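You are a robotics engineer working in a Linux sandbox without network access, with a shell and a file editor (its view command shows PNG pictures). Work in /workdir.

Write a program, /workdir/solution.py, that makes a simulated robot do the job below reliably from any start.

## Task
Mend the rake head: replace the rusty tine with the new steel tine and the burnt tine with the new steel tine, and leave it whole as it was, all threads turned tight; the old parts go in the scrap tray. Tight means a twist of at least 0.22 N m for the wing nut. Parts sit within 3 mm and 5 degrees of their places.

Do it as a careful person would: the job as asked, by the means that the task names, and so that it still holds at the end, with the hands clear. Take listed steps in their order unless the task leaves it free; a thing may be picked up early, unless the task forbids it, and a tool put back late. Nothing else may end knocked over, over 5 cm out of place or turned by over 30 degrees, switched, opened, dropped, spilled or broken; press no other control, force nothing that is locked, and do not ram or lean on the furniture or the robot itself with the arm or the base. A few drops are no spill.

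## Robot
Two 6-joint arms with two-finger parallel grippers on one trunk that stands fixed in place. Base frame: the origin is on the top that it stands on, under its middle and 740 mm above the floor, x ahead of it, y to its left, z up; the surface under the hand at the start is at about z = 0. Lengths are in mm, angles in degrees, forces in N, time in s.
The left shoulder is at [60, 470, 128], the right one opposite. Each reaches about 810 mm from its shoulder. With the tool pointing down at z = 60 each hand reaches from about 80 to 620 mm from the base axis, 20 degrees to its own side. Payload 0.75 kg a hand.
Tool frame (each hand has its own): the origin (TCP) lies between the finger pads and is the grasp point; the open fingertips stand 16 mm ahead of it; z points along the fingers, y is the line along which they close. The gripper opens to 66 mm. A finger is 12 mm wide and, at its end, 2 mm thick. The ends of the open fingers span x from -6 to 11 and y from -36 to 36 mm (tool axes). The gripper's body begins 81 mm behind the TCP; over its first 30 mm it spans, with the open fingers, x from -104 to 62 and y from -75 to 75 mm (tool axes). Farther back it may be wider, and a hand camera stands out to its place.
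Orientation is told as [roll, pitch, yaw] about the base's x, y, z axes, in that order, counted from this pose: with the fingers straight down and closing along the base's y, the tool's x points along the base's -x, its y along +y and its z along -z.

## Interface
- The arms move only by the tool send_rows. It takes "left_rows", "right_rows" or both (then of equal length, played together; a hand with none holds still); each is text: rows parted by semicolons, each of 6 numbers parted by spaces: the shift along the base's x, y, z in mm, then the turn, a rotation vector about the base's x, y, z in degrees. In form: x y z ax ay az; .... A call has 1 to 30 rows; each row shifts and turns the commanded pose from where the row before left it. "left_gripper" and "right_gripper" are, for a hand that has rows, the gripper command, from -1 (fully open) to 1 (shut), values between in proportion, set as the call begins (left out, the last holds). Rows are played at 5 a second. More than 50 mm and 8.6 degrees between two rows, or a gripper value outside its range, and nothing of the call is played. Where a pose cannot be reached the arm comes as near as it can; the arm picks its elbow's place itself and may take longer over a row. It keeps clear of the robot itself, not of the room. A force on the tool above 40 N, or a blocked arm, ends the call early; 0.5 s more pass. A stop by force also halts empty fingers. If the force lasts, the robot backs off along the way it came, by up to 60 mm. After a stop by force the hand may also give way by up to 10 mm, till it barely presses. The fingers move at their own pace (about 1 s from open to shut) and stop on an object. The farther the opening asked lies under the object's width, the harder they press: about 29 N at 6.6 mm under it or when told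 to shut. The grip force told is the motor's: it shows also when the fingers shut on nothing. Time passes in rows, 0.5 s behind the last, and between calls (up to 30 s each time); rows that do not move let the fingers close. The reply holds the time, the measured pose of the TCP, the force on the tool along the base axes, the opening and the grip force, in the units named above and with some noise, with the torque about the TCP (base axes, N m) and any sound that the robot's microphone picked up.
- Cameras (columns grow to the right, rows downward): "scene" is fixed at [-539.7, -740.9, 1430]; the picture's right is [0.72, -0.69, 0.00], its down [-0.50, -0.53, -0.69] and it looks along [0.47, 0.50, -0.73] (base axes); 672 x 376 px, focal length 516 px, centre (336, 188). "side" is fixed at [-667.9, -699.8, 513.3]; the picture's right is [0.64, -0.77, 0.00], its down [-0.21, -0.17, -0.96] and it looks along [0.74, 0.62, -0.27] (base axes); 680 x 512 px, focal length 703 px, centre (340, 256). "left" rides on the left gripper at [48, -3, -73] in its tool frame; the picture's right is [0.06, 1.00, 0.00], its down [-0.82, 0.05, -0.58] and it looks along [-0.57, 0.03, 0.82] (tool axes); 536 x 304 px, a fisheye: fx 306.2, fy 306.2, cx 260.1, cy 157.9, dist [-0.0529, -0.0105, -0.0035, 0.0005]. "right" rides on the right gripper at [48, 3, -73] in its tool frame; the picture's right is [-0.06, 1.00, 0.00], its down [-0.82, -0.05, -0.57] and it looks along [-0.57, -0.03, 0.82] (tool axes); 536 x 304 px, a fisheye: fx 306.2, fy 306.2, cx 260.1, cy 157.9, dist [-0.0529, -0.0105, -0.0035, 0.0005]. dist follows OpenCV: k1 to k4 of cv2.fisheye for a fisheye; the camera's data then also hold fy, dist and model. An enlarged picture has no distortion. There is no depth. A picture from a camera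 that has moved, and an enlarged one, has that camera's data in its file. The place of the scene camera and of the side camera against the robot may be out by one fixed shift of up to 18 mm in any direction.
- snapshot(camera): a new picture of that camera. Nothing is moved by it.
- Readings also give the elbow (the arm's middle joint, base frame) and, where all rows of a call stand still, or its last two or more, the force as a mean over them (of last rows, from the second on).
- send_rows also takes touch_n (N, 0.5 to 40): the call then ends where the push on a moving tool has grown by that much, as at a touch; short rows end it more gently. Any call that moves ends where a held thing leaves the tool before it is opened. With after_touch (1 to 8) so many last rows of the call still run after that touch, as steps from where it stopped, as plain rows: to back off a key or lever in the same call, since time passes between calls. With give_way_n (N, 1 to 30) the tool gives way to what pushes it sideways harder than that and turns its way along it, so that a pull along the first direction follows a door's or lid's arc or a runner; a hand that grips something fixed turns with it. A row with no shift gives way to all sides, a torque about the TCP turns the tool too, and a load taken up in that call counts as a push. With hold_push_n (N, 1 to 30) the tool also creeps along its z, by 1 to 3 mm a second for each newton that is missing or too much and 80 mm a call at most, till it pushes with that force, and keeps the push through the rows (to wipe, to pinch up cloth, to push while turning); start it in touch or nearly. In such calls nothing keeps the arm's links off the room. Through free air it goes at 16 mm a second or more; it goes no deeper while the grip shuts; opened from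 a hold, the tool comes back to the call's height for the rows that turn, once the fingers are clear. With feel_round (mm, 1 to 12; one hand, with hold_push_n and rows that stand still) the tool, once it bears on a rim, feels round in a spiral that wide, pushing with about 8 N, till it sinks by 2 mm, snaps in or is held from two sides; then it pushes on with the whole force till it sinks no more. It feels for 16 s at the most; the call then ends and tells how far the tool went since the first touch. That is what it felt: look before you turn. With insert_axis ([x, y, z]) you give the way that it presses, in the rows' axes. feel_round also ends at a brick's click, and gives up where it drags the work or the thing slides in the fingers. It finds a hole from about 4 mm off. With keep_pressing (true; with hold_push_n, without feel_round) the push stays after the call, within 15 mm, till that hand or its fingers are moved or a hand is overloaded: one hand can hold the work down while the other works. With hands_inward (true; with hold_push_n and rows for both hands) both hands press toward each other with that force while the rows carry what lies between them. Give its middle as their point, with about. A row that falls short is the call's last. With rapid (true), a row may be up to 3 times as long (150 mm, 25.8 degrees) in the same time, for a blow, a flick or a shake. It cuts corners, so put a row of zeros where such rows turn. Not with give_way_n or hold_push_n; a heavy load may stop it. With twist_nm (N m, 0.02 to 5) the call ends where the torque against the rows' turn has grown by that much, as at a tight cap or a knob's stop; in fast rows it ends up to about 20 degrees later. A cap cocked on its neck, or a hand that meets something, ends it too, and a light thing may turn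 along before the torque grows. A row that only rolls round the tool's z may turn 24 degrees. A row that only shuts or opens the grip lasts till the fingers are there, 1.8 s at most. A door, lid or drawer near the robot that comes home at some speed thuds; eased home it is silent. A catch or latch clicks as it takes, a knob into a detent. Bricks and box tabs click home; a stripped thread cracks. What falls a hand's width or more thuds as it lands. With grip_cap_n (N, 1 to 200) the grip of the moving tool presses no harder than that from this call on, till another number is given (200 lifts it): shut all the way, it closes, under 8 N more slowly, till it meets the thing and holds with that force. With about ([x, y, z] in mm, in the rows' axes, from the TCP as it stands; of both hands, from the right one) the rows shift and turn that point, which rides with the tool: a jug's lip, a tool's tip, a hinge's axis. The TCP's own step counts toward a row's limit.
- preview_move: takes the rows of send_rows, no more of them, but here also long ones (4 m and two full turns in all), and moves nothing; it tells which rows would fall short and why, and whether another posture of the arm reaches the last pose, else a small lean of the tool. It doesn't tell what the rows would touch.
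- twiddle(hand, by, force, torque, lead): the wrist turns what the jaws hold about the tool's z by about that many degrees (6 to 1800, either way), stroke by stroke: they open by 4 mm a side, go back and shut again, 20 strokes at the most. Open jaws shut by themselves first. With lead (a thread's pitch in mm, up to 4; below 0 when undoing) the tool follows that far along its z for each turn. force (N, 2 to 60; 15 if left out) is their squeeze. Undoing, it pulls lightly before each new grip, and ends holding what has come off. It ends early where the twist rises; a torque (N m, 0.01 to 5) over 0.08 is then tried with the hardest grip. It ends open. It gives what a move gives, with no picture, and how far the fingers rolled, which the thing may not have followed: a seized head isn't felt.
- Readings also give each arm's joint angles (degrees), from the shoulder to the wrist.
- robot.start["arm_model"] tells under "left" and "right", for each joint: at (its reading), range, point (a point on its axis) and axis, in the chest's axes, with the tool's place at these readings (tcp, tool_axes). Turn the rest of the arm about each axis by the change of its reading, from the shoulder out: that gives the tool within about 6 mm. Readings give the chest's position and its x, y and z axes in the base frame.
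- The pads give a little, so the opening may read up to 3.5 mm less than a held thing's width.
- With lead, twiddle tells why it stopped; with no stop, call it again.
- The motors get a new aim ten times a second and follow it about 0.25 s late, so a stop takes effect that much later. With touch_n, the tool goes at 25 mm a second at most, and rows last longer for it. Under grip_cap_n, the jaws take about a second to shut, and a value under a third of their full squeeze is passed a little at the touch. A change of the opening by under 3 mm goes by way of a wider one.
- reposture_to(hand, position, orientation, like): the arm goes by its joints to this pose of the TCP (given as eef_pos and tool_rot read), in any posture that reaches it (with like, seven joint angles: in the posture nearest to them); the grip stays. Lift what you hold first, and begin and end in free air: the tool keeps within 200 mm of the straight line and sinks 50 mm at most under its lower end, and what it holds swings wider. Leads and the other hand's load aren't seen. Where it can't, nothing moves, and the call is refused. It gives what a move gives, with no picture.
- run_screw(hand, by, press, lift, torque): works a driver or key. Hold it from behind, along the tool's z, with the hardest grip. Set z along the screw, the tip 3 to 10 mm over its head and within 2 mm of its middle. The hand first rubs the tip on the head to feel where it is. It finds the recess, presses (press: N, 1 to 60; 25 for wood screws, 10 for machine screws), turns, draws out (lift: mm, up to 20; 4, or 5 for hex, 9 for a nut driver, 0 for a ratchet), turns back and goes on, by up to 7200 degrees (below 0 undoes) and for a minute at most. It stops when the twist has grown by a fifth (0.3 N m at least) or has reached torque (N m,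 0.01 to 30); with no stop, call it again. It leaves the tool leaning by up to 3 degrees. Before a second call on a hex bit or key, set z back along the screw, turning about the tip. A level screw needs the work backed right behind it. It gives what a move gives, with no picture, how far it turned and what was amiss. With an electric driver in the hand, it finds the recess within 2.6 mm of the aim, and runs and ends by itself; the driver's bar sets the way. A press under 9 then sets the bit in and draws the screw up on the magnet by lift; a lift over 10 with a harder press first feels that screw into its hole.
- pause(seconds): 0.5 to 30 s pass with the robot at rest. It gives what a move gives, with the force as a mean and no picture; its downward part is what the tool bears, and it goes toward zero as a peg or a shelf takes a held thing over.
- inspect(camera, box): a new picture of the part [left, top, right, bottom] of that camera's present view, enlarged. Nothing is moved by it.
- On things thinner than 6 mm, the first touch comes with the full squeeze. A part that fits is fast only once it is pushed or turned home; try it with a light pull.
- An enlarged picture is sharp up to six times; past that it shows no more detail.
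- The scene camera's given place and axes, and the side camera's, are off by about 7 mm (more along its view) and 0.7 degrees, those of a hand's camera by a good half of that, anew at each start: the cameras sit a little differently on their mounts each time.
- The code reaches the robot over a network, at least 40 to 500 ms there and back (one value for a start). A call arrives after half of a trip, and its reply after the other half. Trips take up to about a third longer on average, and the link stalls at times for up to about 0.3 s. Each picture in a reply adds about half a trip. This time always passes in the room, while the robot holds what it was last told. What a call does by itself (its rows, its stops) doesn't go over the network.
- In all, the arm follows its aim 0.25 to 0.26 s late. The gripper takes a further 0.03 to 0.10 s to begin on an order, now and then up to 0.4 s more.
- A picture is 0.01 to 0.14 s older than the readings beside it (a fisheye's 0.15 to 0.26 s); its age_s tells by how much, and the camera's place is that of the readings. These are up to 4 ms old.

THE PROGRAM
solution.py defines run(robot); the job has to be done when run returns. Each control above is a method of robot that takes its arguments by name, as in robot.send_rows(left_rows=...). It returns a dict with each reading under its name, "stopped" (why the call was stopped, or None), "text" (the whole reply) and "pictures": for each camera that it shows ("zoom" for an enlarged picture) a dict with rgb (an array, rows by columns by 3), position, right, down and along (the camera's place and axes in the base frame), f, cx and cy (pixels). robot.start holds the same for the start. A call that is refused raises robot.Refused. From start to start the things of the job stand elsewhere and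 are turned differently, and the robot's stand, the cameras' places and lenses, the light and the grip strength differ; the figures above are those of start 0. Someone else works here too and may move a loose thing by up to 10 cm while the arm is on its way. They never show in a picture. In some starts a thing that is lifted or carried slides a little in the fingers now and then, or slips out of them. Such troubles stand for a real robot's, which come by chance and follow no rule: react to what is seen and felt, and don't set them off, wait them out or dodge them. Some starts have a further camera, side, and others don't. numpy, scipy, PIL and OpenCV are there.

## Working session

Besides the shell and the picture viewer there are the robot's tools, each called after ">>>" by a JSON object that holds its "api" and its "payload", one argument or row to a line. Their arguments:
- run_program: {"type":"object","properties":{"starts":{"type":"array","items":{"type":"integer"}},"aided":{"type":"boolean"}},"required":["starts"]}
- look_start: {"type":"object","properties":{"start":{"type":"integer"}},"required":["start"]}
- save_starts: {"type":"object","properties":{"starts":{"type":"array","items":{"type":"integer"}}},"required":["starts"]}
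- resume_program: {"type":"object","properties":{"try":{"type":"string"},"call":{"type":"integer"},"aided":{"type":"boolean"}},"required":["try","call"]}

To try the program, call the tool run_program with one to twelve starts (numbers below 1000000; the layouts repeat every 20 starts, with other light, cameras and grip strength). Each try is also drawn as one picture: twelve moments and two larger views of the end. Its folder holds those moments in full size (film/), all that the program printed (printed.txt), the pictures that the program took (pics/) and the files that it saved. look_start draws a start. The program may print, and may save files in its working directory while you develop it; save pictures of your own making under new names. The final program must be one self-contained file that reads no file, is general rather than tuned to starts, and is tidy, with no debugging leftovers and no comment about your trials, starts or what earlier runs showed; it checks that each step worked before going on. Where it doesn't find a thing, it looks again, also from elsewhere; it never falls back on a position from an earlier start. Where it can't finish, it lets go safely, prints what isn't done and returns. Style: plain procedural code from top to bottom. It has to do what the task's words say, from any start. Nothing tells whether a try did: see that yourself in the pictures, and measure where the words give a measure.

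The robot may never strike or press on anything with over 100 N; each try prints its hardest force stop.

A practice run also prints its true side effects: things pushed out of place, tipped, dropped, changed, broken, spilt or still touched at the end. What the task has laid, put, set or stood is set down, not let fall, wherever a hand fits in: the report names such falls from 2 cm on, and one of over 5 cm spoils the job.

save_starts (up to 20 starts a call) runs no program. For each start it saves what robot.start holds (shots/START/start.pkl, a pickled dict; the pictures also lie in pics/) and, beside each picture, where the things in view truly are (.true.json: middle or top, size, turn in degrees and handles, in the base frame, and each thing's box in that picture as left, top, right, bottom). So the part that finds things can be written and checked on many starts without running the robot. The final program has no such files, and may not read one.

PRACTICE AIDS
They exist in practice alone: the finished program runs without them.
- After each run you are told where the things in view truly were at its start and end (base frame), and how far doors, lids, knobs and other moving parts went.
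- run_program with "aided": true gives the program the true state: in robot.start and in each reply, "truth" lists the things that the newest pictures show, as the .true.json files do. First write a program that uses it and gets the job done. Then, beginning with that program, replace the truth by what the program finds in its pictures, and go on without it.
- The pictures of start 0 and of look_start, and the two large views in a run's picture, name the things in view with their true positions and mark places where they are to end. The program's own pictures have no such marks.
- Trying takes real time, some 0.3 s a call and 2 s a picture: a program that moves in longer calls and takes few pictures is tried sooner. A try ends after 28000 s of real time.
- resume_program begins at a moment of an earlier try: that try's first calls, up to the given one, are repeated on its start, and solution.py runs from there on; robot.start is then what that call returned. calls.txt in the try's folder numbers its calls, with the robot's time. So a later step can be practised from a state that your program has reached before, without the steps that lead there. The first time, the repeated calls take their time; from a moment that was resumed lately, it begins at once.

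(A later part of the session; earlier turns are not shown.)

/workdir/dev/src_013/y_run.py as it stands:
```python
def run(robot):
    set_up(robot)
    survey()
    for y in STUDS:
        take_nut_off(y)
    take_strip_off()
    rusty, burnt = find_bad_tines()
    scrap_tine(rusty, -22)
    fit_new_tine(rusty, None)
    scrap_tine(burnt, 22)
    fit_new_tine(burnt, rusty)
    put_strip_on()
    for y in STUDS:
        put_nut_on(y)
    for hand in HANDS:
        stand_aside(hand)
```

```bash
cd /workdir; cat src/g_strip.py src/h_tines.py src/y_run.py
```

```text
# ---------------------------------------------------------------- the keeper strip, which both hands carry by its ends

STRIP_OPEN = 46
STRIP_GRIP = 20  # the TCP's height over the strip's underside
END_HOLE = STUDS[-1]


def strip_grasps(pose, half=END_HOLE):
    """Each tool's pose at its end hole of a strip at this pose, with the camera looking inward."""
    return {hand: pointing_down(apply(pose, (0, half * side_of(hand), STRIP_GRIP)), yaw_of(pose) - 90 * side_of(hand))
            for hand in HANDS}


def strip_at(pose):
    """Each tool's pose with which the carried strip is at this pose."""
    grasps = strip_grasps(pose, norm(gap(pose_of('left end'), pose_of('right end'))[:3]) / 2)
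    return {hand: grasps[hand] @ frame(UP * STRIP_GRIP - in_hand(hand, hand + ' end')[:3, 3]) for hand in HANDS}


def carried_strip():
    """The level pose of the carried strip."""
    left, right = (pose_of(hand + ' end')[:3, 3] for hand in HANDS)
    return upright((left + right) / 2, heading(left - right) - 90)


def see_strip(hand):
    """Finds a hand's end of the strip: by its edges, and by its end hole or the stud in that."""
    y = END_HOLE * side_of(hand)
    if whereabouts('strip') == 'rake':
        view = look(hand)
        return strip_on_rake(view) and anchor(view, 'rake', STUD, (0, y, STUD_TOP), NUT_SEAT)
    view = look(hand, needed=['strip'])
    return view['good'] and anchor(view, 'strip', STRIP_HOLE, (0, y, STRIP_HEIGHT))


def strip_on_rake(view):
    points = apply(pose_of('rake'), [(x, y, NUT_SEAT) for x in (-9, 9) for y in range(-195, 196, 5)])
    return share_in(view, GREEN, points[norm(points - view['pose'][:3, 3]).argsort()[:50]]) > .7


def find_strip():
    """Finds the lost strip, on the rake or on the table."""
    last = pose_of('strip')[:3, 3]
    if strip_on_rake(look_down_on('left', on_rake(100, 0), 250)):
        return note('strip', STRIP, 'rake', frame(UP * STRIP_SEAT), [.5, .5, .1, 0, 0, .15])
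    for view in views_round(last):
        before, seen = memory(), search(view, 'strip', STRIP, np.arange(-60, 61, 2))
        if seen is not None:
            note('strip', STRIP, None, seen, [50, 50, 0, 0, 0, 20])
            if best_fit(view, ['strip'], [seen @ frame((0, y, 0)) for y in (0, -16, 16, -32, 32)]):
                return
        recall(before)
    require(False, 'the keeper strip is nowhere to be seen')


def see_held_strip(hand):
    """Finds anew how a hand holds its end of the strip; returns the picture."""
    loosen(hand + ' end', [.3, 1.5, 1.5, 1.5, .7, .5])
    view = look(hand, needed=[hand + ' end'])
    require(holds(hand, STRIP_END) and view['good'], 'the keeper strip does not show in the jaws')
    anchor(view, hand + ' end', STRIP_HOLE, (0, 0, STRIP_HEIGHT))
    return view


def pick_up_strip():
    if whereabouts('strip') == 'lost':
        find_strip()
    loosen('strip', [.5, .5, 0, 0, 0, .15] if whereabouts('strip') == 'rake' else [2, 2, 0, 0, 0, 1])
    for hand in HANDS:
        travel(hand, raised(strip_grasps(pose_of('strip'))[hand], 45), **jaws(STRIP_OPEN, hand))
        expect('strip', see_strip(hand), 'the keeper strip is not where it was')
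    settle(strip_grasps(raised(pose_of('strip'), 26)), tolerance=1.5)
    require(not move(strip_grasps(pose_of('strip')), speed=7, free=True), 'a hand met something at the keeper strip')
    expect('strip', all([see_strip(hand) for hand in HANDS]), 'the keeper strip is not between the jaws')
    settle(strip_grasps(pose_of('strip')))
    grip(0, *HANDS)
    expect('strip', all(holds(hand, STRIP_END) for hand in HANDS), 'the jaws missed the keeper strip')
    for hand in HANDS:
        end = pose_of('strip') @ upright((0, END_HOLE * side_of(hand), 0), 90 + 90 * side_of(hand))
        note(hand + ' end', STRIP_END, hand, inverse(pose_of(hand)) @ end, [1, 1, 1, 0, 0, 0])
    lose('strip')
    require(not lift(42, *HANDS, speed=4), 'the keeper strip does not come up')
    for hand in HANDS:
        see_held_strip(hand)


def carry_strip(*poses):
    """Carries the strip through some level poses, turning it by small steps."""
    stops = [carried_strip()]
    for pose in poses:
        start, step = stops[-1], gap(stops[-1], pose)
        count = int(abs(step[5]) / 5) + 1
        stops += [upright(start[:3, 3] + step[:3] * f, yaw_of(start) + step[5] * f) for f in np.arange(1, count + 1) / count]
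    require(not move(*map(strip_at, stops[1:]), speed=16), 'the keeper strip was stopped on its way')


def let_go_of_strip():
    grip(STRIP_OPEN, *HANDS)
    for hand in HANDS:
        del THING[hand + ' end']
    lift(45, *HANDS)


def lay_strip_down():
    place, start = strip_place(), carried_strip()
    height = max(start[2, 3], STUD_TOP + 14 if start[2, 3] > 100 else 0)
    carry_strip(raised(start, height - start[2, 3]), raised(place, height), raised(place, 25))
    for hand in HANDS:
        see_held_strip(hand)
    set_down(strip_at(place))
    require(all(holds(hand, STRIP_END) for hand in HANDS), 'the keeper strip has left the jaws')
    note('strip', STRIP, None, place, [3, 3, 0, 0, 0, 1])
    let_go_of_strip()
    expect('strip', all([see_strip(hand) for hand in HANDS]), 'the keeper strip does not lie where it was put')


def take_strip_off():
    if 'left end' not in THING:
        pick_up_strip()
    lay_strip_down()


def put_strip_on():
    if 'left end' not in THING:
        pick_up_strip()
    over = lambda x, y, z: pose_of('rake') @ frame((x, y, z))
    pressed = lambda pose: {hand: raised(tool, -press_depth(hand)) for hand, tool in strip_at(pose).items()}
    ends = lambda: np.array([pose_of(hand + ' end')[2, 3] for hand in HANDS]) - pose_of('rake')[2, 3]
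    if ends().min() < 100:
        carry_strip(raised(strip_place(), 45), raised(strip_place(), STUD_TOP + 14))
    for x, y in ((0, 0), (0, 0), (1, 0), (-1, 0), (0, 1), (0, -1)):
        carry_strip(over(-45, 0, STUD_TOP + 14))
        loosen('rake', [.4, .4, .05, 0, 0, .08])
        for hand in HANDS:
            anchor(see_held_strip(hand), 'rake', STUD, (0, END_HOLE * side_of(hand), STUD_TOP), STRIP_SEAT)
        carry_strip(over(x, y, STUD_TOP + 12))
        for hand in HANDS:
            see_held_strip(hand)
        settle(strip_at(over(x, y, STUD_TOP + 6)), UP * STRIP_GRIP, .4)
        move(pressed(over(x, y, STUD_TOP - 3)), speed=3)
        if ends().max() < STUD_TOP - 2:
            move(pressed(over(0, 0, STRIP_SEAT)), speed=4)
        for hand in HANDS:
            see_held_strip(hand)
        if ends().max() < STRIP_SEAT + 4:
            break
        move(strip_at(over(x, y, STUD_TOP + 14)), speed=5)
    else:
        require(False, 'the keeper strip does not go over the studs')
    note('strip', STRIP, 'rake', frame(UP * STRIP_SEAT), [.5, .5, .1, 0, 0, .15])
    let_go_of_strip()
    expect('strip', all([see_strip(hand) for hand in HANDS]), 'the keeper strip does not lie on the tines')


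# ---------------------------------------------------------------- the tines

TINE_OPEN = 28
TINE_RISE = TINE_LENGTH - HEAD_HEIGHT  # how far a seated tine rises before its tip is out
NECK = 5                               # how far below its top a tine is held
BLOCK_HEADS = [(x, y, 127) for x in (-25, 25) for y in (-28, 28)]
BLOCK_TOP = 72


def tine_yaw(hand):
    """The heading with the fingers on either side of the row of studs, and the camera toward the shoulder."""
    return yaw_of(pose_of('rake')) - 90 * side_of(hand)


def tine_grasp(hand, head, lean):
    return pointing_down(head - UP * (5.5 - lean / 16), tine_yaw(hand), lean) @ frame(-PINCH)


def lean_at(hand, y):
    """The least lean with which a hand reaches high enough to draw a tine through a hole of the rake."""
    top = on_rake(y, STRIP_SEAT + TINE_RISE + 16)
    return next((lean for lean in range(0, 46, 2) if posture_for(hand, tine_grasp(hand, top, lean)) is not None), 90)


def head_colours():
    """The colour of each tine's head, from the picture that sees it from most nearly above."""
    best = {y: (0, None) for y in TINE_HOLES}
    disc = np.array([[(x, y, 0) for x in range(-3, 4)] for y in range(-3, 4)])
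    for hand in HANDS:
        view = look_down_on(hand, on_rake(100 * side_of(hand), 0), 250)
        for y in TINE_HOLES:
            pixels = project(view, on_rake(y, STRIP_SEAT) + disc)
            steepness = unit(view['pose'][:3, 3] - on_rake(y, STRIP_SEAT))[2]
            if (pixels > 0).all() and (pixels < view['size'] - 1).all() and steepness > best[y][0]:
                best[y] = steepness, np.median(sample(view['rgb'], pixels), (0, 1))
    return {y: colour for y, (_, colour) in best.items() if colour is not None}


def find_bad_tines():
    """Notes the rusty tine and the burnt one; returns their holes."""
    colours = head_colours()
    brightness = {y: colour.mean() for y, colour in colours.items()}
    redness = {y: chroma(colour) @ (1, -1) for y, colour in colours.items()}
    burnt = min(colours, key=brightness.get)
    rusty = max((y for y in colours if y != burnt), key=redness.get)
    require(brightness[burnt] < .7 * np.median(list(brightness.values()))
            and redness[rusty] > np.median(list(redness.values())) + .25, 'the bad tines cannot be told from the good')
    note('rusty tine', TINE, 'rake', frame((0, rusty, STRIP_SEAT)))
    note('burnt tine', TINE, 'rake', frame((0, burnt, STRIP_SEAT)))
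    return rusty, burnt


def see_held_tine(view, name, floor=-1):
    """Finds how a tine hangs in the jaws, in which it swings easily."""
    hand, held = view['hand'], THING[name]['pose']
    swings = sorted((swing for swing in range(-96, 97, 8) if abs(pitch_of(held) + swing) < 96), key=abs)
    guesses = [pose_of(hand) @ pose for pose in pitched(held, -NECK, swings)]
    require(holds(hand, TINE) and see(view, name, guesses, [1.2, .4, 1.8, .8, 2.5, 0], floor), 'a tine does not show in the jaws')


def see_standing_tine(view, name):
    """A tine may lean in the block; in the rake it stands true and tells the filter where that is."""
    if whereabouts(name) == 'rake':
        return anchor(view, name, TINE, (0, 0, 0), BEAM_TOP - 1)
    return see(view, name, [pose_of(name)], [2, 2, 0, 2.5, 2.5, 0], BLOCK_TOP)


def see_lying_tine(view, name, spread=2.5):
    pose = pose_of(name)
    return see(view, name, [pose @ frame(UP * shift) for shift in (0, -spread * 2, spread * 2)], [spread] * 3 + [3, 3, 0])


def find_tine(name):
    if whereabouts(name) == 'lost':
        find_again(name, [('rake', [frame((0, y, STRIP_SEAT))], BEAM_TOP - 1) for y in TINE_HOLES]
                   + [('block', [frame(head)], BLOCK_TOP) for head in BLOCK_HEADS])


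def choose_new_tine(hand, name):
    """Notes one of the tines that stand in the block."""
    loosen('block', [2, 2, 0, 0, 0, 1])
    view = look_down_on(hand, pose_of('block')[:3, 3], 235)
    if view['share'].get('block', 0) < .45:
        require(any(find_block(view) for view in views_round(pose_of('block')[:3, 3])), 'the new tines are not to be seen')
        view = look_down_on(hand, pose_of('block')[:3, 3], 235)
    pose = spot(view, TINE, [pose_of('block') @ frame(head) for head in BLOCK_HEADS], [2.5, 2.5, 0, 2.5, 2.5, 0], BLOCK_TOP)
    require(pose is not None, 'there is no new tine in the block')
    note(name, TINE, 'block', inverse(pose_of('block')) @ pose)


def draw_tine(hand, name, lean):
    """Grips the head of a standing tine and draws it straight up out of its hole."""
    require(lean < 90, 'a tine is out of reach')
    grasp, in_rake = lambda: tine_grasp(hand, pose_of(name)[:3, 3], lean), whereabouts(name) == 'rake'
    stand_aside(other(hand))
    travel(hand, raised(grasp(), 45), **jaws(TINE_OPEN, hand))
    seen = see_standing_tine(look(hand), name)
    settle({hand: raised(grasp(), 18)}, PINCH, 1.2)
    expect(name, see_standing_tine(look(hand), name) or seen, 'a tine is not where it was')
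    require(not move({hand: grasp()}, speed=6, free=True), 'a hand met something at a tine')
    settle({hand: grasp()}, PINCH, .8)
    grip(0, hand)
    expect(name, holds(hand, TINE), 'the jaws missed a tine')
    note(name, TINE, hand, inverse(grasp()) @ upright(pose_of(name)[:3, 3], tine_yaw(hand)))
    goal = raised(pose_of(hand), TINE_RISE + 14 if in_rake else 55)
    move({hand: goal}, speed=7)
    require(holds(hand, TINE) and pose_of(hand)[2, 3] > goal[2, 3] - 8, 'a tine does not come out')
    if in_rake:
        loosen('rake', [.5, .5, .05, 0, 0, .1])
        move({hand: frame(pose_of('rake')[:3, 0] * -70) @ goal})


def lying_grasps(name, height=0):
    pose = pose_of(name)
    return [pointing_down(apply(pose, -UP * NECK) + UP * height, heading(pose[:, 2]) + flip) @ frame(-PINCH) for flip in (0, 180)]


def pick_up_tine(hands, name):
    """Takes a lying tine by its head with the first of these hands that reaches it, and lifts it till it hangs."""
    grasps = [(hand, grasp) for hand in hands if (grasp := best_pose(hand, lying_grasps(name), [name], 110)) is not None]
    require(grasps, 'a tine is out of reach')
    hand, first = grasps[0]
    grasp = lambda height=0: min(lying_grasps(name, height), key=lambda pose: norm(gap(first, pose)[3:]))
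    stand_aside(other(hand))
    travel(hand, grasp(60), **jaws(TINE_OPEN, hand))
    for height in (22, 0):
        expect(name, see_lying_tine(look(hand), name), 'a tine is not where it lay')
        settle({hand: grasp(height)}, PINCH, 1)
    held = inverse(grasp()) @ pose_of(name)
    grip(0, hand)
    expect(name, holds(hand, TINE), 'the jaws missed a tine')
    note(name, TINE, hand, frame(apply(held, -UP * NECK) - UP * NECK, DOWN))
    lift(110, hand, speed=10)
    see_held_tine(look(hand), name)


def arc_down(name, place):
    """The upright tool's poses in which a tine, its tip on a surface, turns in the jaws till it lies along a place's x."""
    held, length = THING[name]['pose'], TINE_LENGTH - NECK
    way = -1 if pitch_of(held) < -10 else 1
    return [place @ frame((length * np.sin(slant) - 52 * way, 0, length * np.cos(slant)), DOWN) @ frame(-apply(held, -UP * NECK))
            for slant in np.linspace(pitch_of(held), 86 * way, 9) * RAD]


def bring_tine_over(hand, name, places, leave_out=()):
    """Takes the tine in the hand to the best of some places for laying it down; returns that and a picture from there."""
    ends = [raised(arc_down(name, place)[-1], 110) for place in places]
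    end = best_pose(hand, ends, leave_out)
    require(end is not None, 'there is no way to lay a tine down')
    place, held = next(place for place, pose in zip(places, ends) if pose is end), THING[name]['pose']
    note(name, TINE, hand, pitched(held, -NECK, [-pitch_of(held)])[0])
    travel(hand, raised(arc_down(name, place)[0], 55))
    view = look(hand)
    see_held_tine(view, name)
    return place, view


def lay_tine_down(hand, name, place):
    """Stands the tine's tip on the surface, lowers its head and lets go; returns a picture from above."""
    arc = arc_down(name, place)
    require(not move({hand: raised(arc[0], 12)}, free=True), 'a tine was stopped on its way')
    move({hand: raised(arc[0], -press_depth(hand))}, speed=3)
    offset = np.clip(pose_of(hand)[2, 3] - arc[0][2, 3], -4, 6) - 1
    move(*[{hand: raised(pose, offset)} for pose in arc[1:]], speed=7)
    require(holds(hand, TINE), 'a tine has left the jaws')
    head = apply(pose_of(name), -UP * NECK)
    way = np.sign((head - place[:3, 3]) @ place[:3, 0])
    grip(TINE_OPEN, hand)
    put(name, None, frame((*head[:2], place[2, 3] + 6.7), place[:3, :3] @ rot((0, 87.5 * way, 0))) @ frame(UP * NECK))
    lift(60, hand)
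    return look_down_on(hand, place[:3, 3], 200)


def lay_tine_aside(hand, name):
    place = parking_place(hand, np.array([100., 0, 0]))
    place = bring_tine_over(hand, name, [upright(place, yaw) for yaw in (90, -90)])[0]
    expect(name, see_lying_tine(lay_tine_down(hand, name, place), name, 4), 'a tine does not lie where it was put')


def fetch_tine(hand, name, lean):
    """Gets a tine into a hand from wherever it is."""
    if whereabouts(name) in ('rake', 'block'):
        draw_tine(hand, name, lean_at(hand, THING[name]['pose'][1, 3]) if whereabouts(name) == 'rake' else lean)
    if whereabouts(name) == 'table':
        pick_up_tine([hand, other(hand)], name)
    if whereabouts(name) == other(hand):
        lay_tine_aside(other(hand), name)
        pick_up_tine([hand], name)


def tray_in_place(view):
    square = [(x, y, 16) for x in range(-66, 67, 6) for y in range(-66, 67, 6) if max(abs(x), abs(y)) > 55]
    return share_in(view, RED, apply(pose_of('tray'), square)) > .9


def in_tray(name):
    ends = apply(inverse(pose_of('tray')) @ pose_of(name), [(0, 0, 0), (0, 0, -TINE_LENGTH)])
    return whereabouts(name) == 'table' and np.abs(ends[:, :2]).max() < 80 and ends[:, 2].max() < 30


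def see_tray():
    require(any(map(find_tray, views_round(pose_of('tray')[:3, 3]))), 'the scrap tray is not to be seen')


def scrap_tine(name, aside):
    """Lays an old tine in the scrap tray, so far aside from its middle."""
    hand = nearest_hand(pose_of('tray')[:3, 3])
    if whereabouts(name) == 'lost':
        see_tray()
        find_tine(name)
    if not in_tray(name):
        fetch_tine(hand, name, 0)
        see_held_tine(look(hand), name)
        see_tray()
        middle = pose_of('tray') @ frame((aside, 0, TRAY_FLOOR))
        place, view = bring_tine_over(hand, name, [middle @ upright((0, 0, 0), yaw) for yaw in (90, -90)], ['tray'])
        require(tray_in_place(view), 'the scrap tray is not where it was')
        view = lay_tine_down(hand, name, place)
        expect(name, tray_in_place(view) and see_lying_tine(view, name, 4) and in_tray(name), 'an old tine does not lie in the tray')
    put(name, 'tray', pose_of(name))


def insert_tine(hand, name, y):
    """Threads the tine in the hand through a hole of the rake, seats it and lets go."""
    at = lambda x, rise: {hand: carried_to(hand, name, upright(apply(pose_of('rake'), (x, y, STRIP_SEAT + rise)), tine_yaw(hand)))}
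    tip = lambda: apply(THING[name]['pose'], -UP * TINE_LENGTH)
    stand_aside(other(hand))
    travel(hand, at(-55, TINE_RISE + 13)[hand])
    see_held_tine(look(hand), name)
    for _ in range(4):
        require(not move(at(-11, TINE_RISE + 12), free=True), 'a new tine was stopped on its way')
        look(hand)
        view = take(hand, apply(pose_of(name), -UP * 40), 200)
        see_held_tine(view, name)
        require(anchor(view, 'rake', BEAM_HOLE, (0, y, BEAM_TOP)), 'the empty hole does not show')
        settle(at(0, TINE_RISE + 5), tip(), .6)
        move(at(0, TINE_RISE - 9 - press_depth(hand)), speed=3)
        see_held_tine(take(hand, apply(pose_of(name), -UP * 40), 200), name, BEAM_TOP)
        sunk = apply(pose_of(hand), tip()) - on_rake(y, BEAM_TOP)
        if sunk[2] < -5 and norm(sunk[:2]) < 4:
            break
        lift(25, hand, speed=6)
    else:
        require(False, 'a new tine does not go into its hole')
    move(at(0, -press_depth(hand)), speed=7)
    require(holds(hand, TINE) and pose_of(name)[2, 3] < on_rake(y, STRIP_SEAT + 8)[2], 'a new tine does not go home')
    grip(TINE_OPEN, hand)
    note(name, TINE, 'rake', frame((0, y, STRIP_SEAT)))
    lift(45, hand)
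    expect(name, see_standing_tine(look(hand), name), 'a new tine does not show in its hole')


def fit_tine(hand, name, y):
    """Puts a new tine into a hole of the rake."""
    if name not in THING:
        choose_new_tine(hand, name)
    find_tine(name)
    if whereabouts(name) != 'rake' or THING[name]['pose'][1, 3] != y:
        fetch_tine(hand, name, lean_at(hand, y))
        insert_tine(hand, name, y)


# ---------------------------------------------------------------- the job

def lower_and_release(hand):
    """Puts whatever a hand has got hold of in an unknown way down on the table."""
    place = parking_place(hand, pose_of(hand)[:3, 3])
    tool = best_pose(hand, [pointing_down(place + UP * 20, yaw) for yaw in range(0, 360, 30)], clear=110)
    require(tool is not None, 'there is no room to put a part down')
    travel(hand, raised(tool, 110))
    move({hand: tool}, speed=5, touch_n=15)
    grip(66, hand)


def regain_footing():
    """After a trouble: notes what has left the jaws, lets go of what is not being carried, and backs off."""
    if 'left end' in THING and not all(holds(hand, STRIP_END) for hand in HANDS):
        note('strip', STRIP, None, carried_strip())
        lose('strip')
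        for hand in HANDS:
            if holds(hand, STRIP_END):
                move({hand: raised(pose_of(hand), STRIP_GRIP - pose_of(hand)[2, 3])}, speed=5, touch_n=12)
        let_go_of_strip()
    for hand in HANDS:
        unsettle(hand, 2)
        for name in carried_by(hand):
            if not holds(hand, THING[name]['shape']):
                if opening_of(hand) > 3:
                    lower_and_release(hand)
                lose(name)
        if not carried_by(hand):
            grip(np.clip(opening_of(hand) + 16, TINE_OPEN, 66), hand)
        if 'left end' not in THING and pose_of(hand)[2, 3] < 185:
            lift(35, hand, speed=7)


def attempt(step, *arguments):
    """Runs a step; after a trouble it is taken up again from the state that things are in then."""
    for tries in range(6):
        try:
            if tries:
                regain_footing()
            return step(*arguments)
        except (RuntimeError, WORLD['robot'].Refused) as trouble:
            complaint = str(trouble)
            print('trouble:', complaint)
    raise RuntimeError(complaint)


def empty_hands():
    if 'left end' in THING:
        lay_strip_down()
    for hand in HANDS:
        for name in carried_by(hand):
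            (park_nut if THING[name]['shape'] is NUT else lay_tine_aside)(hand, name)


def withdraw():
    for hand in HANDS:
        stand_aside(hand)


def mend(to_do):
    """Does the job, and strikes each of its stages off the list when that is done."""
    attempt(survey)
    for y in STUDS:
        attempt(take_nut_off, y)
    attempt(take_strip_off)
    rusty, burnt = attempt(find_bad_tines)
    hand = nearest_hand(pose_of('block')[:3, 3])

    attempt(scrap_tine, 'rusty tine', 22)
    attempt(fit_tine, hand, 'first new tine', rusty)
    to_do.pop(0)

    attempt(scrap_tine, 'burnt tine', -22)
    if lean_at(hand, burnt) <= 14:
        attempt(fit_tine, hand, 'second new tine', burnt)
    else:  # the hand at the block is too far from this hole, so the other one passes the first tine on
        attempt(fit_tine, other(hand), 'first new tine', burnt)
        attempt(fit_tine, hand, 'second new tine', rusty)
    to_do.pop(0)

    attempt(put_strip_on)
    to_do.pop(0)
    for y in STUDS:
        attempt(put_nut_on, y)
    to_do.pop(0)


def run(robot):
    to_do = ['replacing the rusty tine', 'replacing the burnt tine', 'putting the keeper strip back', 'tightening the wing nuts']
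    set_up(robot)
    for stage, arguments in ((mend, [to_do]), (attempt, [empty_hands]), (attempt, [withdraw])):
        try:
            stage(*arguments)
        except RuntimeError as trouble:
            print('giving up:', trouble)
            attempt(regain_footing)
    print('Not done: %s.' % ', '.join(to_do) if to_do else 'The rake head is mended.')
```

```bash
cd /workdir/dev; cat harness.py; echo ------; cat off.py; echo -----; cat t5.py; echo ----; cat ed.py; ls; ls ../runs
```

```text
# ======================= development harness =======================
import os, pickle, time, traceback, functools
np.set_printoptions(suppress=True, linewidth=220, precision=2)
_T = open('trace.txt', 'w', buffering=1); _D = dict(depth=0, calls=0, log=[], step=0, skip=0, t0=time.time(), pic=0)
def _f(v):
    if isinstance(v, np.ndarray) and v.shape == (4, 4): return '<%.1f %.1f %.1f y%.1f t%.1f>' % (*v[:3, 3], yaw_of(v), min(tilt_of(v), 180 - tilt_of(v)))
    if isinstance(v, dict): return 'view%s' % v.get('n', '') if 'rgb' in v else ' '.join(k[0] + _f(x) for k, x in v.items())
    if isinstance(v, float): return '%.2f' % v
    if isinstance(v, (list, tuple)): return '[%s]' % ','.join(map(_f, v)) if len(v) < 8 else '[%d]' % len(v)
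    return str(v)[:90]
def tr(*a): _T.write('%4d ' % _D['calls'] + ' ' * _D['depth'] + ' '.join(x if isinstance(x, str) else _f(x) for x in a) + '\n')
class _Proxy:
    def __init__(s, r): s.r = r; s.start = r.start; s.Refused = r.Refused
    def __getattr__(s, n):
        def f(**k):
            r = getattr(s.r, n)(**k); _D['calls'] += 1
            _D['log'].append(dict(name=n, args=k, n=_D['calls'], r={a: b for a, b in r.items() if a not in ('pictures',)}))
            if r.get('stopped'): tr('STOP', r['stopped'][:110])
            for key in r:
                if 'sound' in key or 'heard' in key or 'microphone' in key: tr('SOUND', key, str(r[key]))
            return r
        return f
def _overlay(v, names=()):
    im = v.get('im')
    if im is None: im = v['im'] = cv2.resize(v['rgb'].clip(0, 255).astype(np.uint8), None, fx=v['sc'], fy=v['sc'], interpolation=cv2.INTER_CUBIC)
    def dot(p, col): q = np.round((p + .5) * v['sc'] - .5).astype(int).clip(-9, 9999); cv2.rectangle(im, tuple(q.tolist()), tuple(q.tolist()), col, -1)
    if not names:
        for n, (local, normal, seen, found, reach) in v.get('matches', {}).items():
            px = project(v, apply(pose_of(n), local))
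            for p, f, e in zip(px, found, np.abs(((seen - px) * normal).sum(1))): dot(p, (0, 255, 0) if f and e < 1.5 else (255, 255, 0) if f else (255, 0, 0))
    for n in names:
        T = pose_of(n); c = THING[n]['shape']['contour']; P = apply(T, c[:, :3]); f = (c[:, 6:9] @ T[:3, :3].T * unit(v['pose'][:3, 3] - P)).sum(1)
        for p in project(v, P[(f > c[:, 9]) & (f < c[:, 10])]): dot(p, (255, 0, 255))
    cv2.imwrite('v%04d.jpg' % v['n'], im[..., ::-1], [1, 88])
def _state(): return dict(world={k: v for k, v in WORLD.items() if k != 'robot'}, arm=ARM, thing=THING)
def _wrap(name, after=None, quiet=False):
    f = globals().get(name)
    if f is None: return
    def g(*a, **k):
        if not quiet: tr(name, *a, *['%s=%s' % (x, _f(y)) for x, y in k.items()])
        pre = pose_of(a[0]['hand']) if name == 'fit' else None
        _D['depth'] += 1
        try: r = f(*a, **k)
        finally: _D['depth'] -= 1
        if after: after(r, a, k, pre)
        return r
    globals()[name] = g
def _a_take(r, a, k, pre):
    r['n'] = _D['calls']; r['sc'] = 2 if r['dist'] is not None else 1
    pickle.dump(dict(_state(), view=dict(r, rgb=r['rgb'].astype(np.uint8))), open('s%04d.pkl' % r['n'], 'wb'))
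def _a_fit(r, a, k, pre):
    v = a[0]; tr('fit', v, r, gap(pre, pose_of(v['hand'])), ' '.join('%s %.2f' % (n, s) for n, s in v['share'].items())); _overlay(v)
def _a_pin(r, a, k, pre):
    p = THING[a[1]]['pose']; on = THING[a[1]]['on']
    tr('pin', a[0], a[1], float(r), 'on', str(on), p[:3, 3], rotvec(p[:3, :3] @ (DOWN if p[2, 2] < 0 else np.eye(3))))
    if r > .35: _overlay(a[0], [a[1]])
def _hs(h): return 'F%s Tz%.2f w%.1f' % (np.array(reading_of(h, 'force')), reading_of(h, 'wrist_torque')[2], reading_of(h, 'gripper_width'))
def _a_go(r, a, k, pre):
    goals = {a[0]: a[1]} if isinstance(a[0], str) else [x for x in a if isinstance(x, dict)][-1]
    for h, goal in goals.items(): tr(' = off', gap(goal, pose_of(h)), _hs(h))
def _a_follow(r, a, k, pre):
    _D['log'][-1]['follow'] = {h: dict(err=p[-1] - true_angles(h), lag=lag_of(h), fric=friction(h, ARM[h]['angles']), free=k.get('free'), n=len(p)) for h, p in a[0].items()}
_wrap('take', _a_take, True); _wrap('fit', _a_fit, True); _wrap('pinpoint', _a_pin, True); _wrap('follow', _a_follow, True)
for _n in ('move', 'settle', 'travel'): _wrap(_n, _a_go)
_wrap('roll', lambda r, a, k, pre: tr('roll', _f(a[1]), pose_of(a[0]), _hs(a[0])), True)
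_wrap('grip', lambda r, a, k, pre: [tr('grip', _f(a[0]), pose_of(h), _hs(h)) for h in a[1:]], True)
_wrap('search', lambda r, a, k, pre: tr('search', a[1], r if r is not None else 'None'), True)
def _top(name):
    f = globals().get(name)
    if f is None: return
    def g(*a, **k):
        if _D['depth']: return f(*a, **k)
        _D['step'] += 1
        if _D['step'] <= _D['skip']: return _D['results'][_D['step']]
        tr('==== step', _D['step'], name, *a, 'real %.0f' % (time.time() - _D['t0'])); _D['depth'] += 1
        try: r = f(*a, **k)
        finally: _D['depth'] -= 1
        _D.setdefault('results', {})[_D['step']] = r
        pickle.dump(dict(_state(), step=_D['step'], calls=_D['calls'], results=_D['results']), open('ck%02d_%d.pkl' % (_D['step'], _D['calls']), 'wb'))
        return r
    globals()[name] = g
for _n in TOP: _top(_n)
_run, _set_up = run, set_up
def set_up(robot):
    if RESUME is None: return _set_up(robot)
    c = pickle.load(open(RESUME, 'rb')); WORLD.update(c['world'], robot=robot); ARM.update(c['arm']); THING.update(c['thing'])
    _D.update(skip=c['step'], calls=c['calls'], results=c['results'])
    for n, t in THING.items():
        for s in ('STAND', 'RAKE', 'STRIP', 'STRIP_END', 'NUT', 'TINE', 'BLOCK', 'TRAY', 'HAND', 'TRUNK'):
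            if 'tips' not in t['shape'] and t['shape']['boxes'].shape == globals()[s]['boxes'].shape and np.allclose(t['shape']['boxes'], globals()[s]['boxes'], atol=1.5): t['shape'] = globals()[s]
def run(robot):
    try:
        _run(_Proxy(robot))
        if 'extra' in globals(): extra()
    except Exception:
        tr(traceback.format_exc()); print(traceback.format_exc().splitlines()[-1])
    finally:
        tr('END real %.0f' % (time.time() - _D['t0'])); pickle.dump(_D['log'], open('log.pkl', 'wb'))
------
"offline helpers: load the program's parts and old pictures"
import sys,glob,json,pickle,types,time
for _f in sorted(glob.glob('/workdir/src/[a-y]*.py')): exec(compile(open(_f).read(),_f,'exec'))
np.set_printoptions(suppress=True,linewidth=200,precision=2)
def loadpic(f):
    c=json.load(open(f[:-4]+'.json'));c['rgb']=cv2.imread(f)[...,::-1].copy();return c
def begin(st):
    s=pickle.load(open(f'/workdir/shots/{st}/start.pkl','rb'));set_up(types.SimpleNamespace(start=s));return s
def oldpics(d):
    L=pickle.load(open(d+'/log.pkl','rb'));fs=[f for f in sorted(glob.glob(d+'/pics/*.png')) if '000_' not in f]
    E=[e for e in L if e['r']['pics']];assert len(E)==len(fs),(len(E),len(fs))
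    return [(f,e['args'].get('camera'),e['last']) for f,e in zip(fs,E)]
def oldview(f,h,r):
    WORLD['reading']=r;set_read_pose(h,read_pose(r,h),np.array(r[h+'_joint angles'])[JOINTS]);return view_of(h,loadpic(f))
def ortho(v,T,z,half,step=.1,gain=1.3):
    g=np.arange(-half,half+1e-6,step);P=np.stack(np.broadcast_arrays(g[:,None],g[None,:],z),-1)
    im=(sample(v['rgb'],project(v,apply(T,P)))*gain).clip(0,255).astype(np.uint8).copy()
    for k in range(-int(half)//5*5,int(half)+1,5):
        i=int(round((k+half)/step))
        if 0<=i<len(g): im[i,::6]=(255,255,0) if k else (255,0,0);im[::6,i]=(255,255,0) if k else (255,0,0)
    return im
def overlay(v,sc=1,names=None):
    im=cv2.resize(v['rgb'].clip(0,255).astype(np.uint8),None,fx=sc,fy=sc,interpolation=cv2.INTER_CUBIC)
    for n,(local,normal,seen,found,reach) in v.get('matches',{}).items():
        px=project(v,apply(pose_of(n),local));e=np.abs(((seen-px)*normal).sum(1))
        for p,f,ee in zip(px,found,e):
            q=np.round((p+.5)*sc-.5).astype(int)
            cv2.rectangle(im,tuple(q.tolist()),tuple((q+(sc>1 or v['dist'] is None)).tolist()),(0,255,0) if f and ee<1.5 else (255,255,0) if f else (255,0,0),-1)
    return im
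def sheet(ims,cols,out,labels=None):
    h=max(i.shape[0] for i in ims);w=max(i.shape[1] for i in ims);W=np.zeros((h*((len(ims)+cols-1)//cols),w*cols,3),np.uint8)
    for k,i in enumerate(ims):
        i=i.copy()
        if labels: cv2.putText(i,str(labels[k]),(2,12),0,.42,(255,255,0),1,cv2.LINE_AA)
        W[k//cols*h:k//cols*h+i.shape[0],k%cols*w:k%cols*w+i.shape[1]]=i
    cv2.imwrite('/workdir/pics/'+out,W[...,::-1])
def contour_on(im,v,name,col=(255,255,0),sc=1):
    T=pose_of(name);c=THING[name]['shape']['contour'];P=apply(T,c[:,:3]);f=(c[:,6:9]@T[:3,:3].T*unit(v['pose'][:3,3]-P)).sum(1)
    for p in project(v,P[(f>c[:,9])&(f<c[:,10])]):
        q=np.round((p+.5)*sc-.5).astype(int);cv2.rectangle(im,tuple(q.tolist()),tuple((q+1).tolist()),col,-1)
    return im
def snap(run,n):
    s=pickle.load(open(f'/workdir/runs/{run}/s{n:04d}.pkl','rb'));WORLD.update(s['world']);ARM.clear();ARM.update(s['arm']);THING.clear();THING.update(s['thing'])
    v=s['view'];v['rgb']=v['rgb'].astype(np.float32);return v
def show(items,cols=2,sc=.85,out='a.png'):
    ims=[cv2.imread('/workdir/runs/%s/v%04d.jpg'%(r,n))[...,::-1] for r,n in items]
    sheet([cv2.resize(i,None,fx=sc,fy=sc,interpolation=cv2.INTER_AREA) for i in ims],cols,out,['%s %d'%i for i in items])
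-----
# kinematic dry run: perfect robot, perfect sight, to catch plain errors and planning failures
from off import *
import off,traceback
g=off.__dict__
class Fake:
    def __init__(s,st): s.start=pickle.load(open(f'/workdir/shots/{st}/start.pkl','rb'));s.r=dict(s.start);s.n=0;s.rows=0;s.tw=0
    def send_rows(s,**k):
      r=dict(s.r,stopped=None);s.n+=1
      for h in HANDS:
        if h+'_rows' not in k: continue
        T=ARM[h]['command'].copy();q=ARM[h]['angles'];c=q
        for row in k[h+'_rows'].split(';'):
            v=np.array(row.split(),float);s.rows+=1
            assert norm(v[:3])<=50 and (norm(v[3:])<=8.6 or (norm(v[3:])<=24 and norm(np.cross(unit(v[3:]),T[:3,2]))<.01)),v
            T=frame(T[:3,3]+v[:3],rot(v[3:])@T[:3,:3]);c=angles_for(h,T,c);assert c is not None and (c>ARM[h]['limits'][:,0]).all() and (c<ARM[h]['limits'][:,1]).all(),c
            aim=c-[0,-.3,.5,0,-1.7,.3];band=np.array([.25,.8,.5,.1,.3,.2]);q=np.clip(q,aim-band,aim+band)
        T=kinematics(h,q)[0]
        r[h+'_eef_pos']=T[:3,3];r[h+'_tool_rot']=Rotation.from_matrix(T[:3,:3]@DOWN).as_euler('xyz',degrees=True);r[h+'_joint angles']=np.insert(q,2,0)
        if h+'_gripper' in k:
            w=33*(1-k[h+'_gripper']);o=s.r[h+'_gripper_width'];r[h+'_gripper_width']=w if w>1 else {54:38.5,46:28.5,28:12}.get(round(o),o)
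        if 'twist_nm' in k:
            s.tw+=1
            if s.tw%4==0: r['stopped']='the torque grew'
        r[h+'_wrist_torque']=[0,0,.1 if 'twist_nm' in k else .5]
      s.r=r;return r
def setup(st,x0,y0,yaw=0):
    f=Fake(st);set_up(f)
    note('stand',STAND,None,upright((x0,y0,0),yaw));note('rake',RAKE,'stand',frame());note('strip',STRIP,'rake',frame((0,0,120)))
    for y in STUDS: note(('nut',y),NUT,'rake',frame((0,y,134)))
    note('tray',TRAY,None,pose_of('stand')@frame((0,-365,0)));note('block',BLOCK,None,pose_of('stand')@frame((0,346,0)));return f
g.update(take=lambda h,*a,**k:dict(hand=h),look=lambda h,*a,**k:dict(hand=h,good=True),pinpoint=lambda *a,**k:.6,anchor=lambda *a,**k:True,find_tray=lambda *a,**k:True,fit=lambda *a,**k:True,survey=lambda:[travel(h,pointing_down((190,220*side_of(h),315))) for h in HANDS],set_up=lambda r:None)
def fb():
    for h in HANDS: look_down_on(h,on_rake(100*side_of(h),0),250)
    return -20,-100
g['find_bad_tines']=fb
PL=[];_pn=park_nut
def pn(h,n): _pn(h,n);PL.append(pose_of(n)[:2,3].round().tolist())
g['park_nut']=pn
g['nut_height']=lambda n:0
if __name__=='__main__':
  for st,x0,y0 in [(0,310,100),(4,310,0),(5,260,100),(6,260,50),(7,310,150),(11,260,0),(14,260,150)][int(sys.argv[1]):int(sys.argv[2])]:
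    f=setup(st,x0,y0);t=time.time()
    print(x0,y0);PL.clear()
    try: off.run(f);print('ok',f.n,f.rows,round(time.time()-t),PL)
    except Exception: print(''.join(traceback.format_exc().splitlines(True)[-12:]))
----
def sub(p,old,new):
    s=open(p).read();assert s.count(old)==1,(p,old,s.count(old));open(p,'w').write(s.replace(old,new))
def between(p,a,b,new):
    s=open(p).read();assert s.count(a)==1,(a,s.count(a));i=s.index(a);j=s.index(b,i) if b else len(s);open(p,'w').write(s[:i]+new+s[j:])
S,M,C,D,E,F,G,H,Y=['/workdir/src/'+n+'.py' for n in 'a_shapes b_model c_sight d_move e_bearings f_nuts g_strip h_tines y_run'.split()]
base.py
build.sh
cal.py
e1.py
e2.py
e3.py
e4.py
e5.py
e6.py
e7.py
ed.py
fing.py
fr.py
fr2.py
fr3.py
fr4.py
geo.py
harness.py
kin.py
lib1.py
off.py
plot.py
pnp.py
reach.py
src_013
t1.py
t10.py
t11.py
t12.py
t13.py
t14.py
t15.py
t16.py
t2.py
t3.py
t4.py
t5.py
t6.py
t7.py
t8.py
t9.py
top.txt
v.py
vis0.py
x_tine.py
002_start2
003_start0
004_start0
004_start1
005_start0
005_start1
005_start5
006_start0
007_start0
008_start0
009_start0
010_start0
011_start0
011_start4
011_start5
011_start7
012_start20
012_start21
012_start22
012_start23
012_start24
012_start25
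012_start26
012_start27
012_start28
012_start29
012_start31
012_start34
013_start20
013_start24
013_start27
013_start31
```

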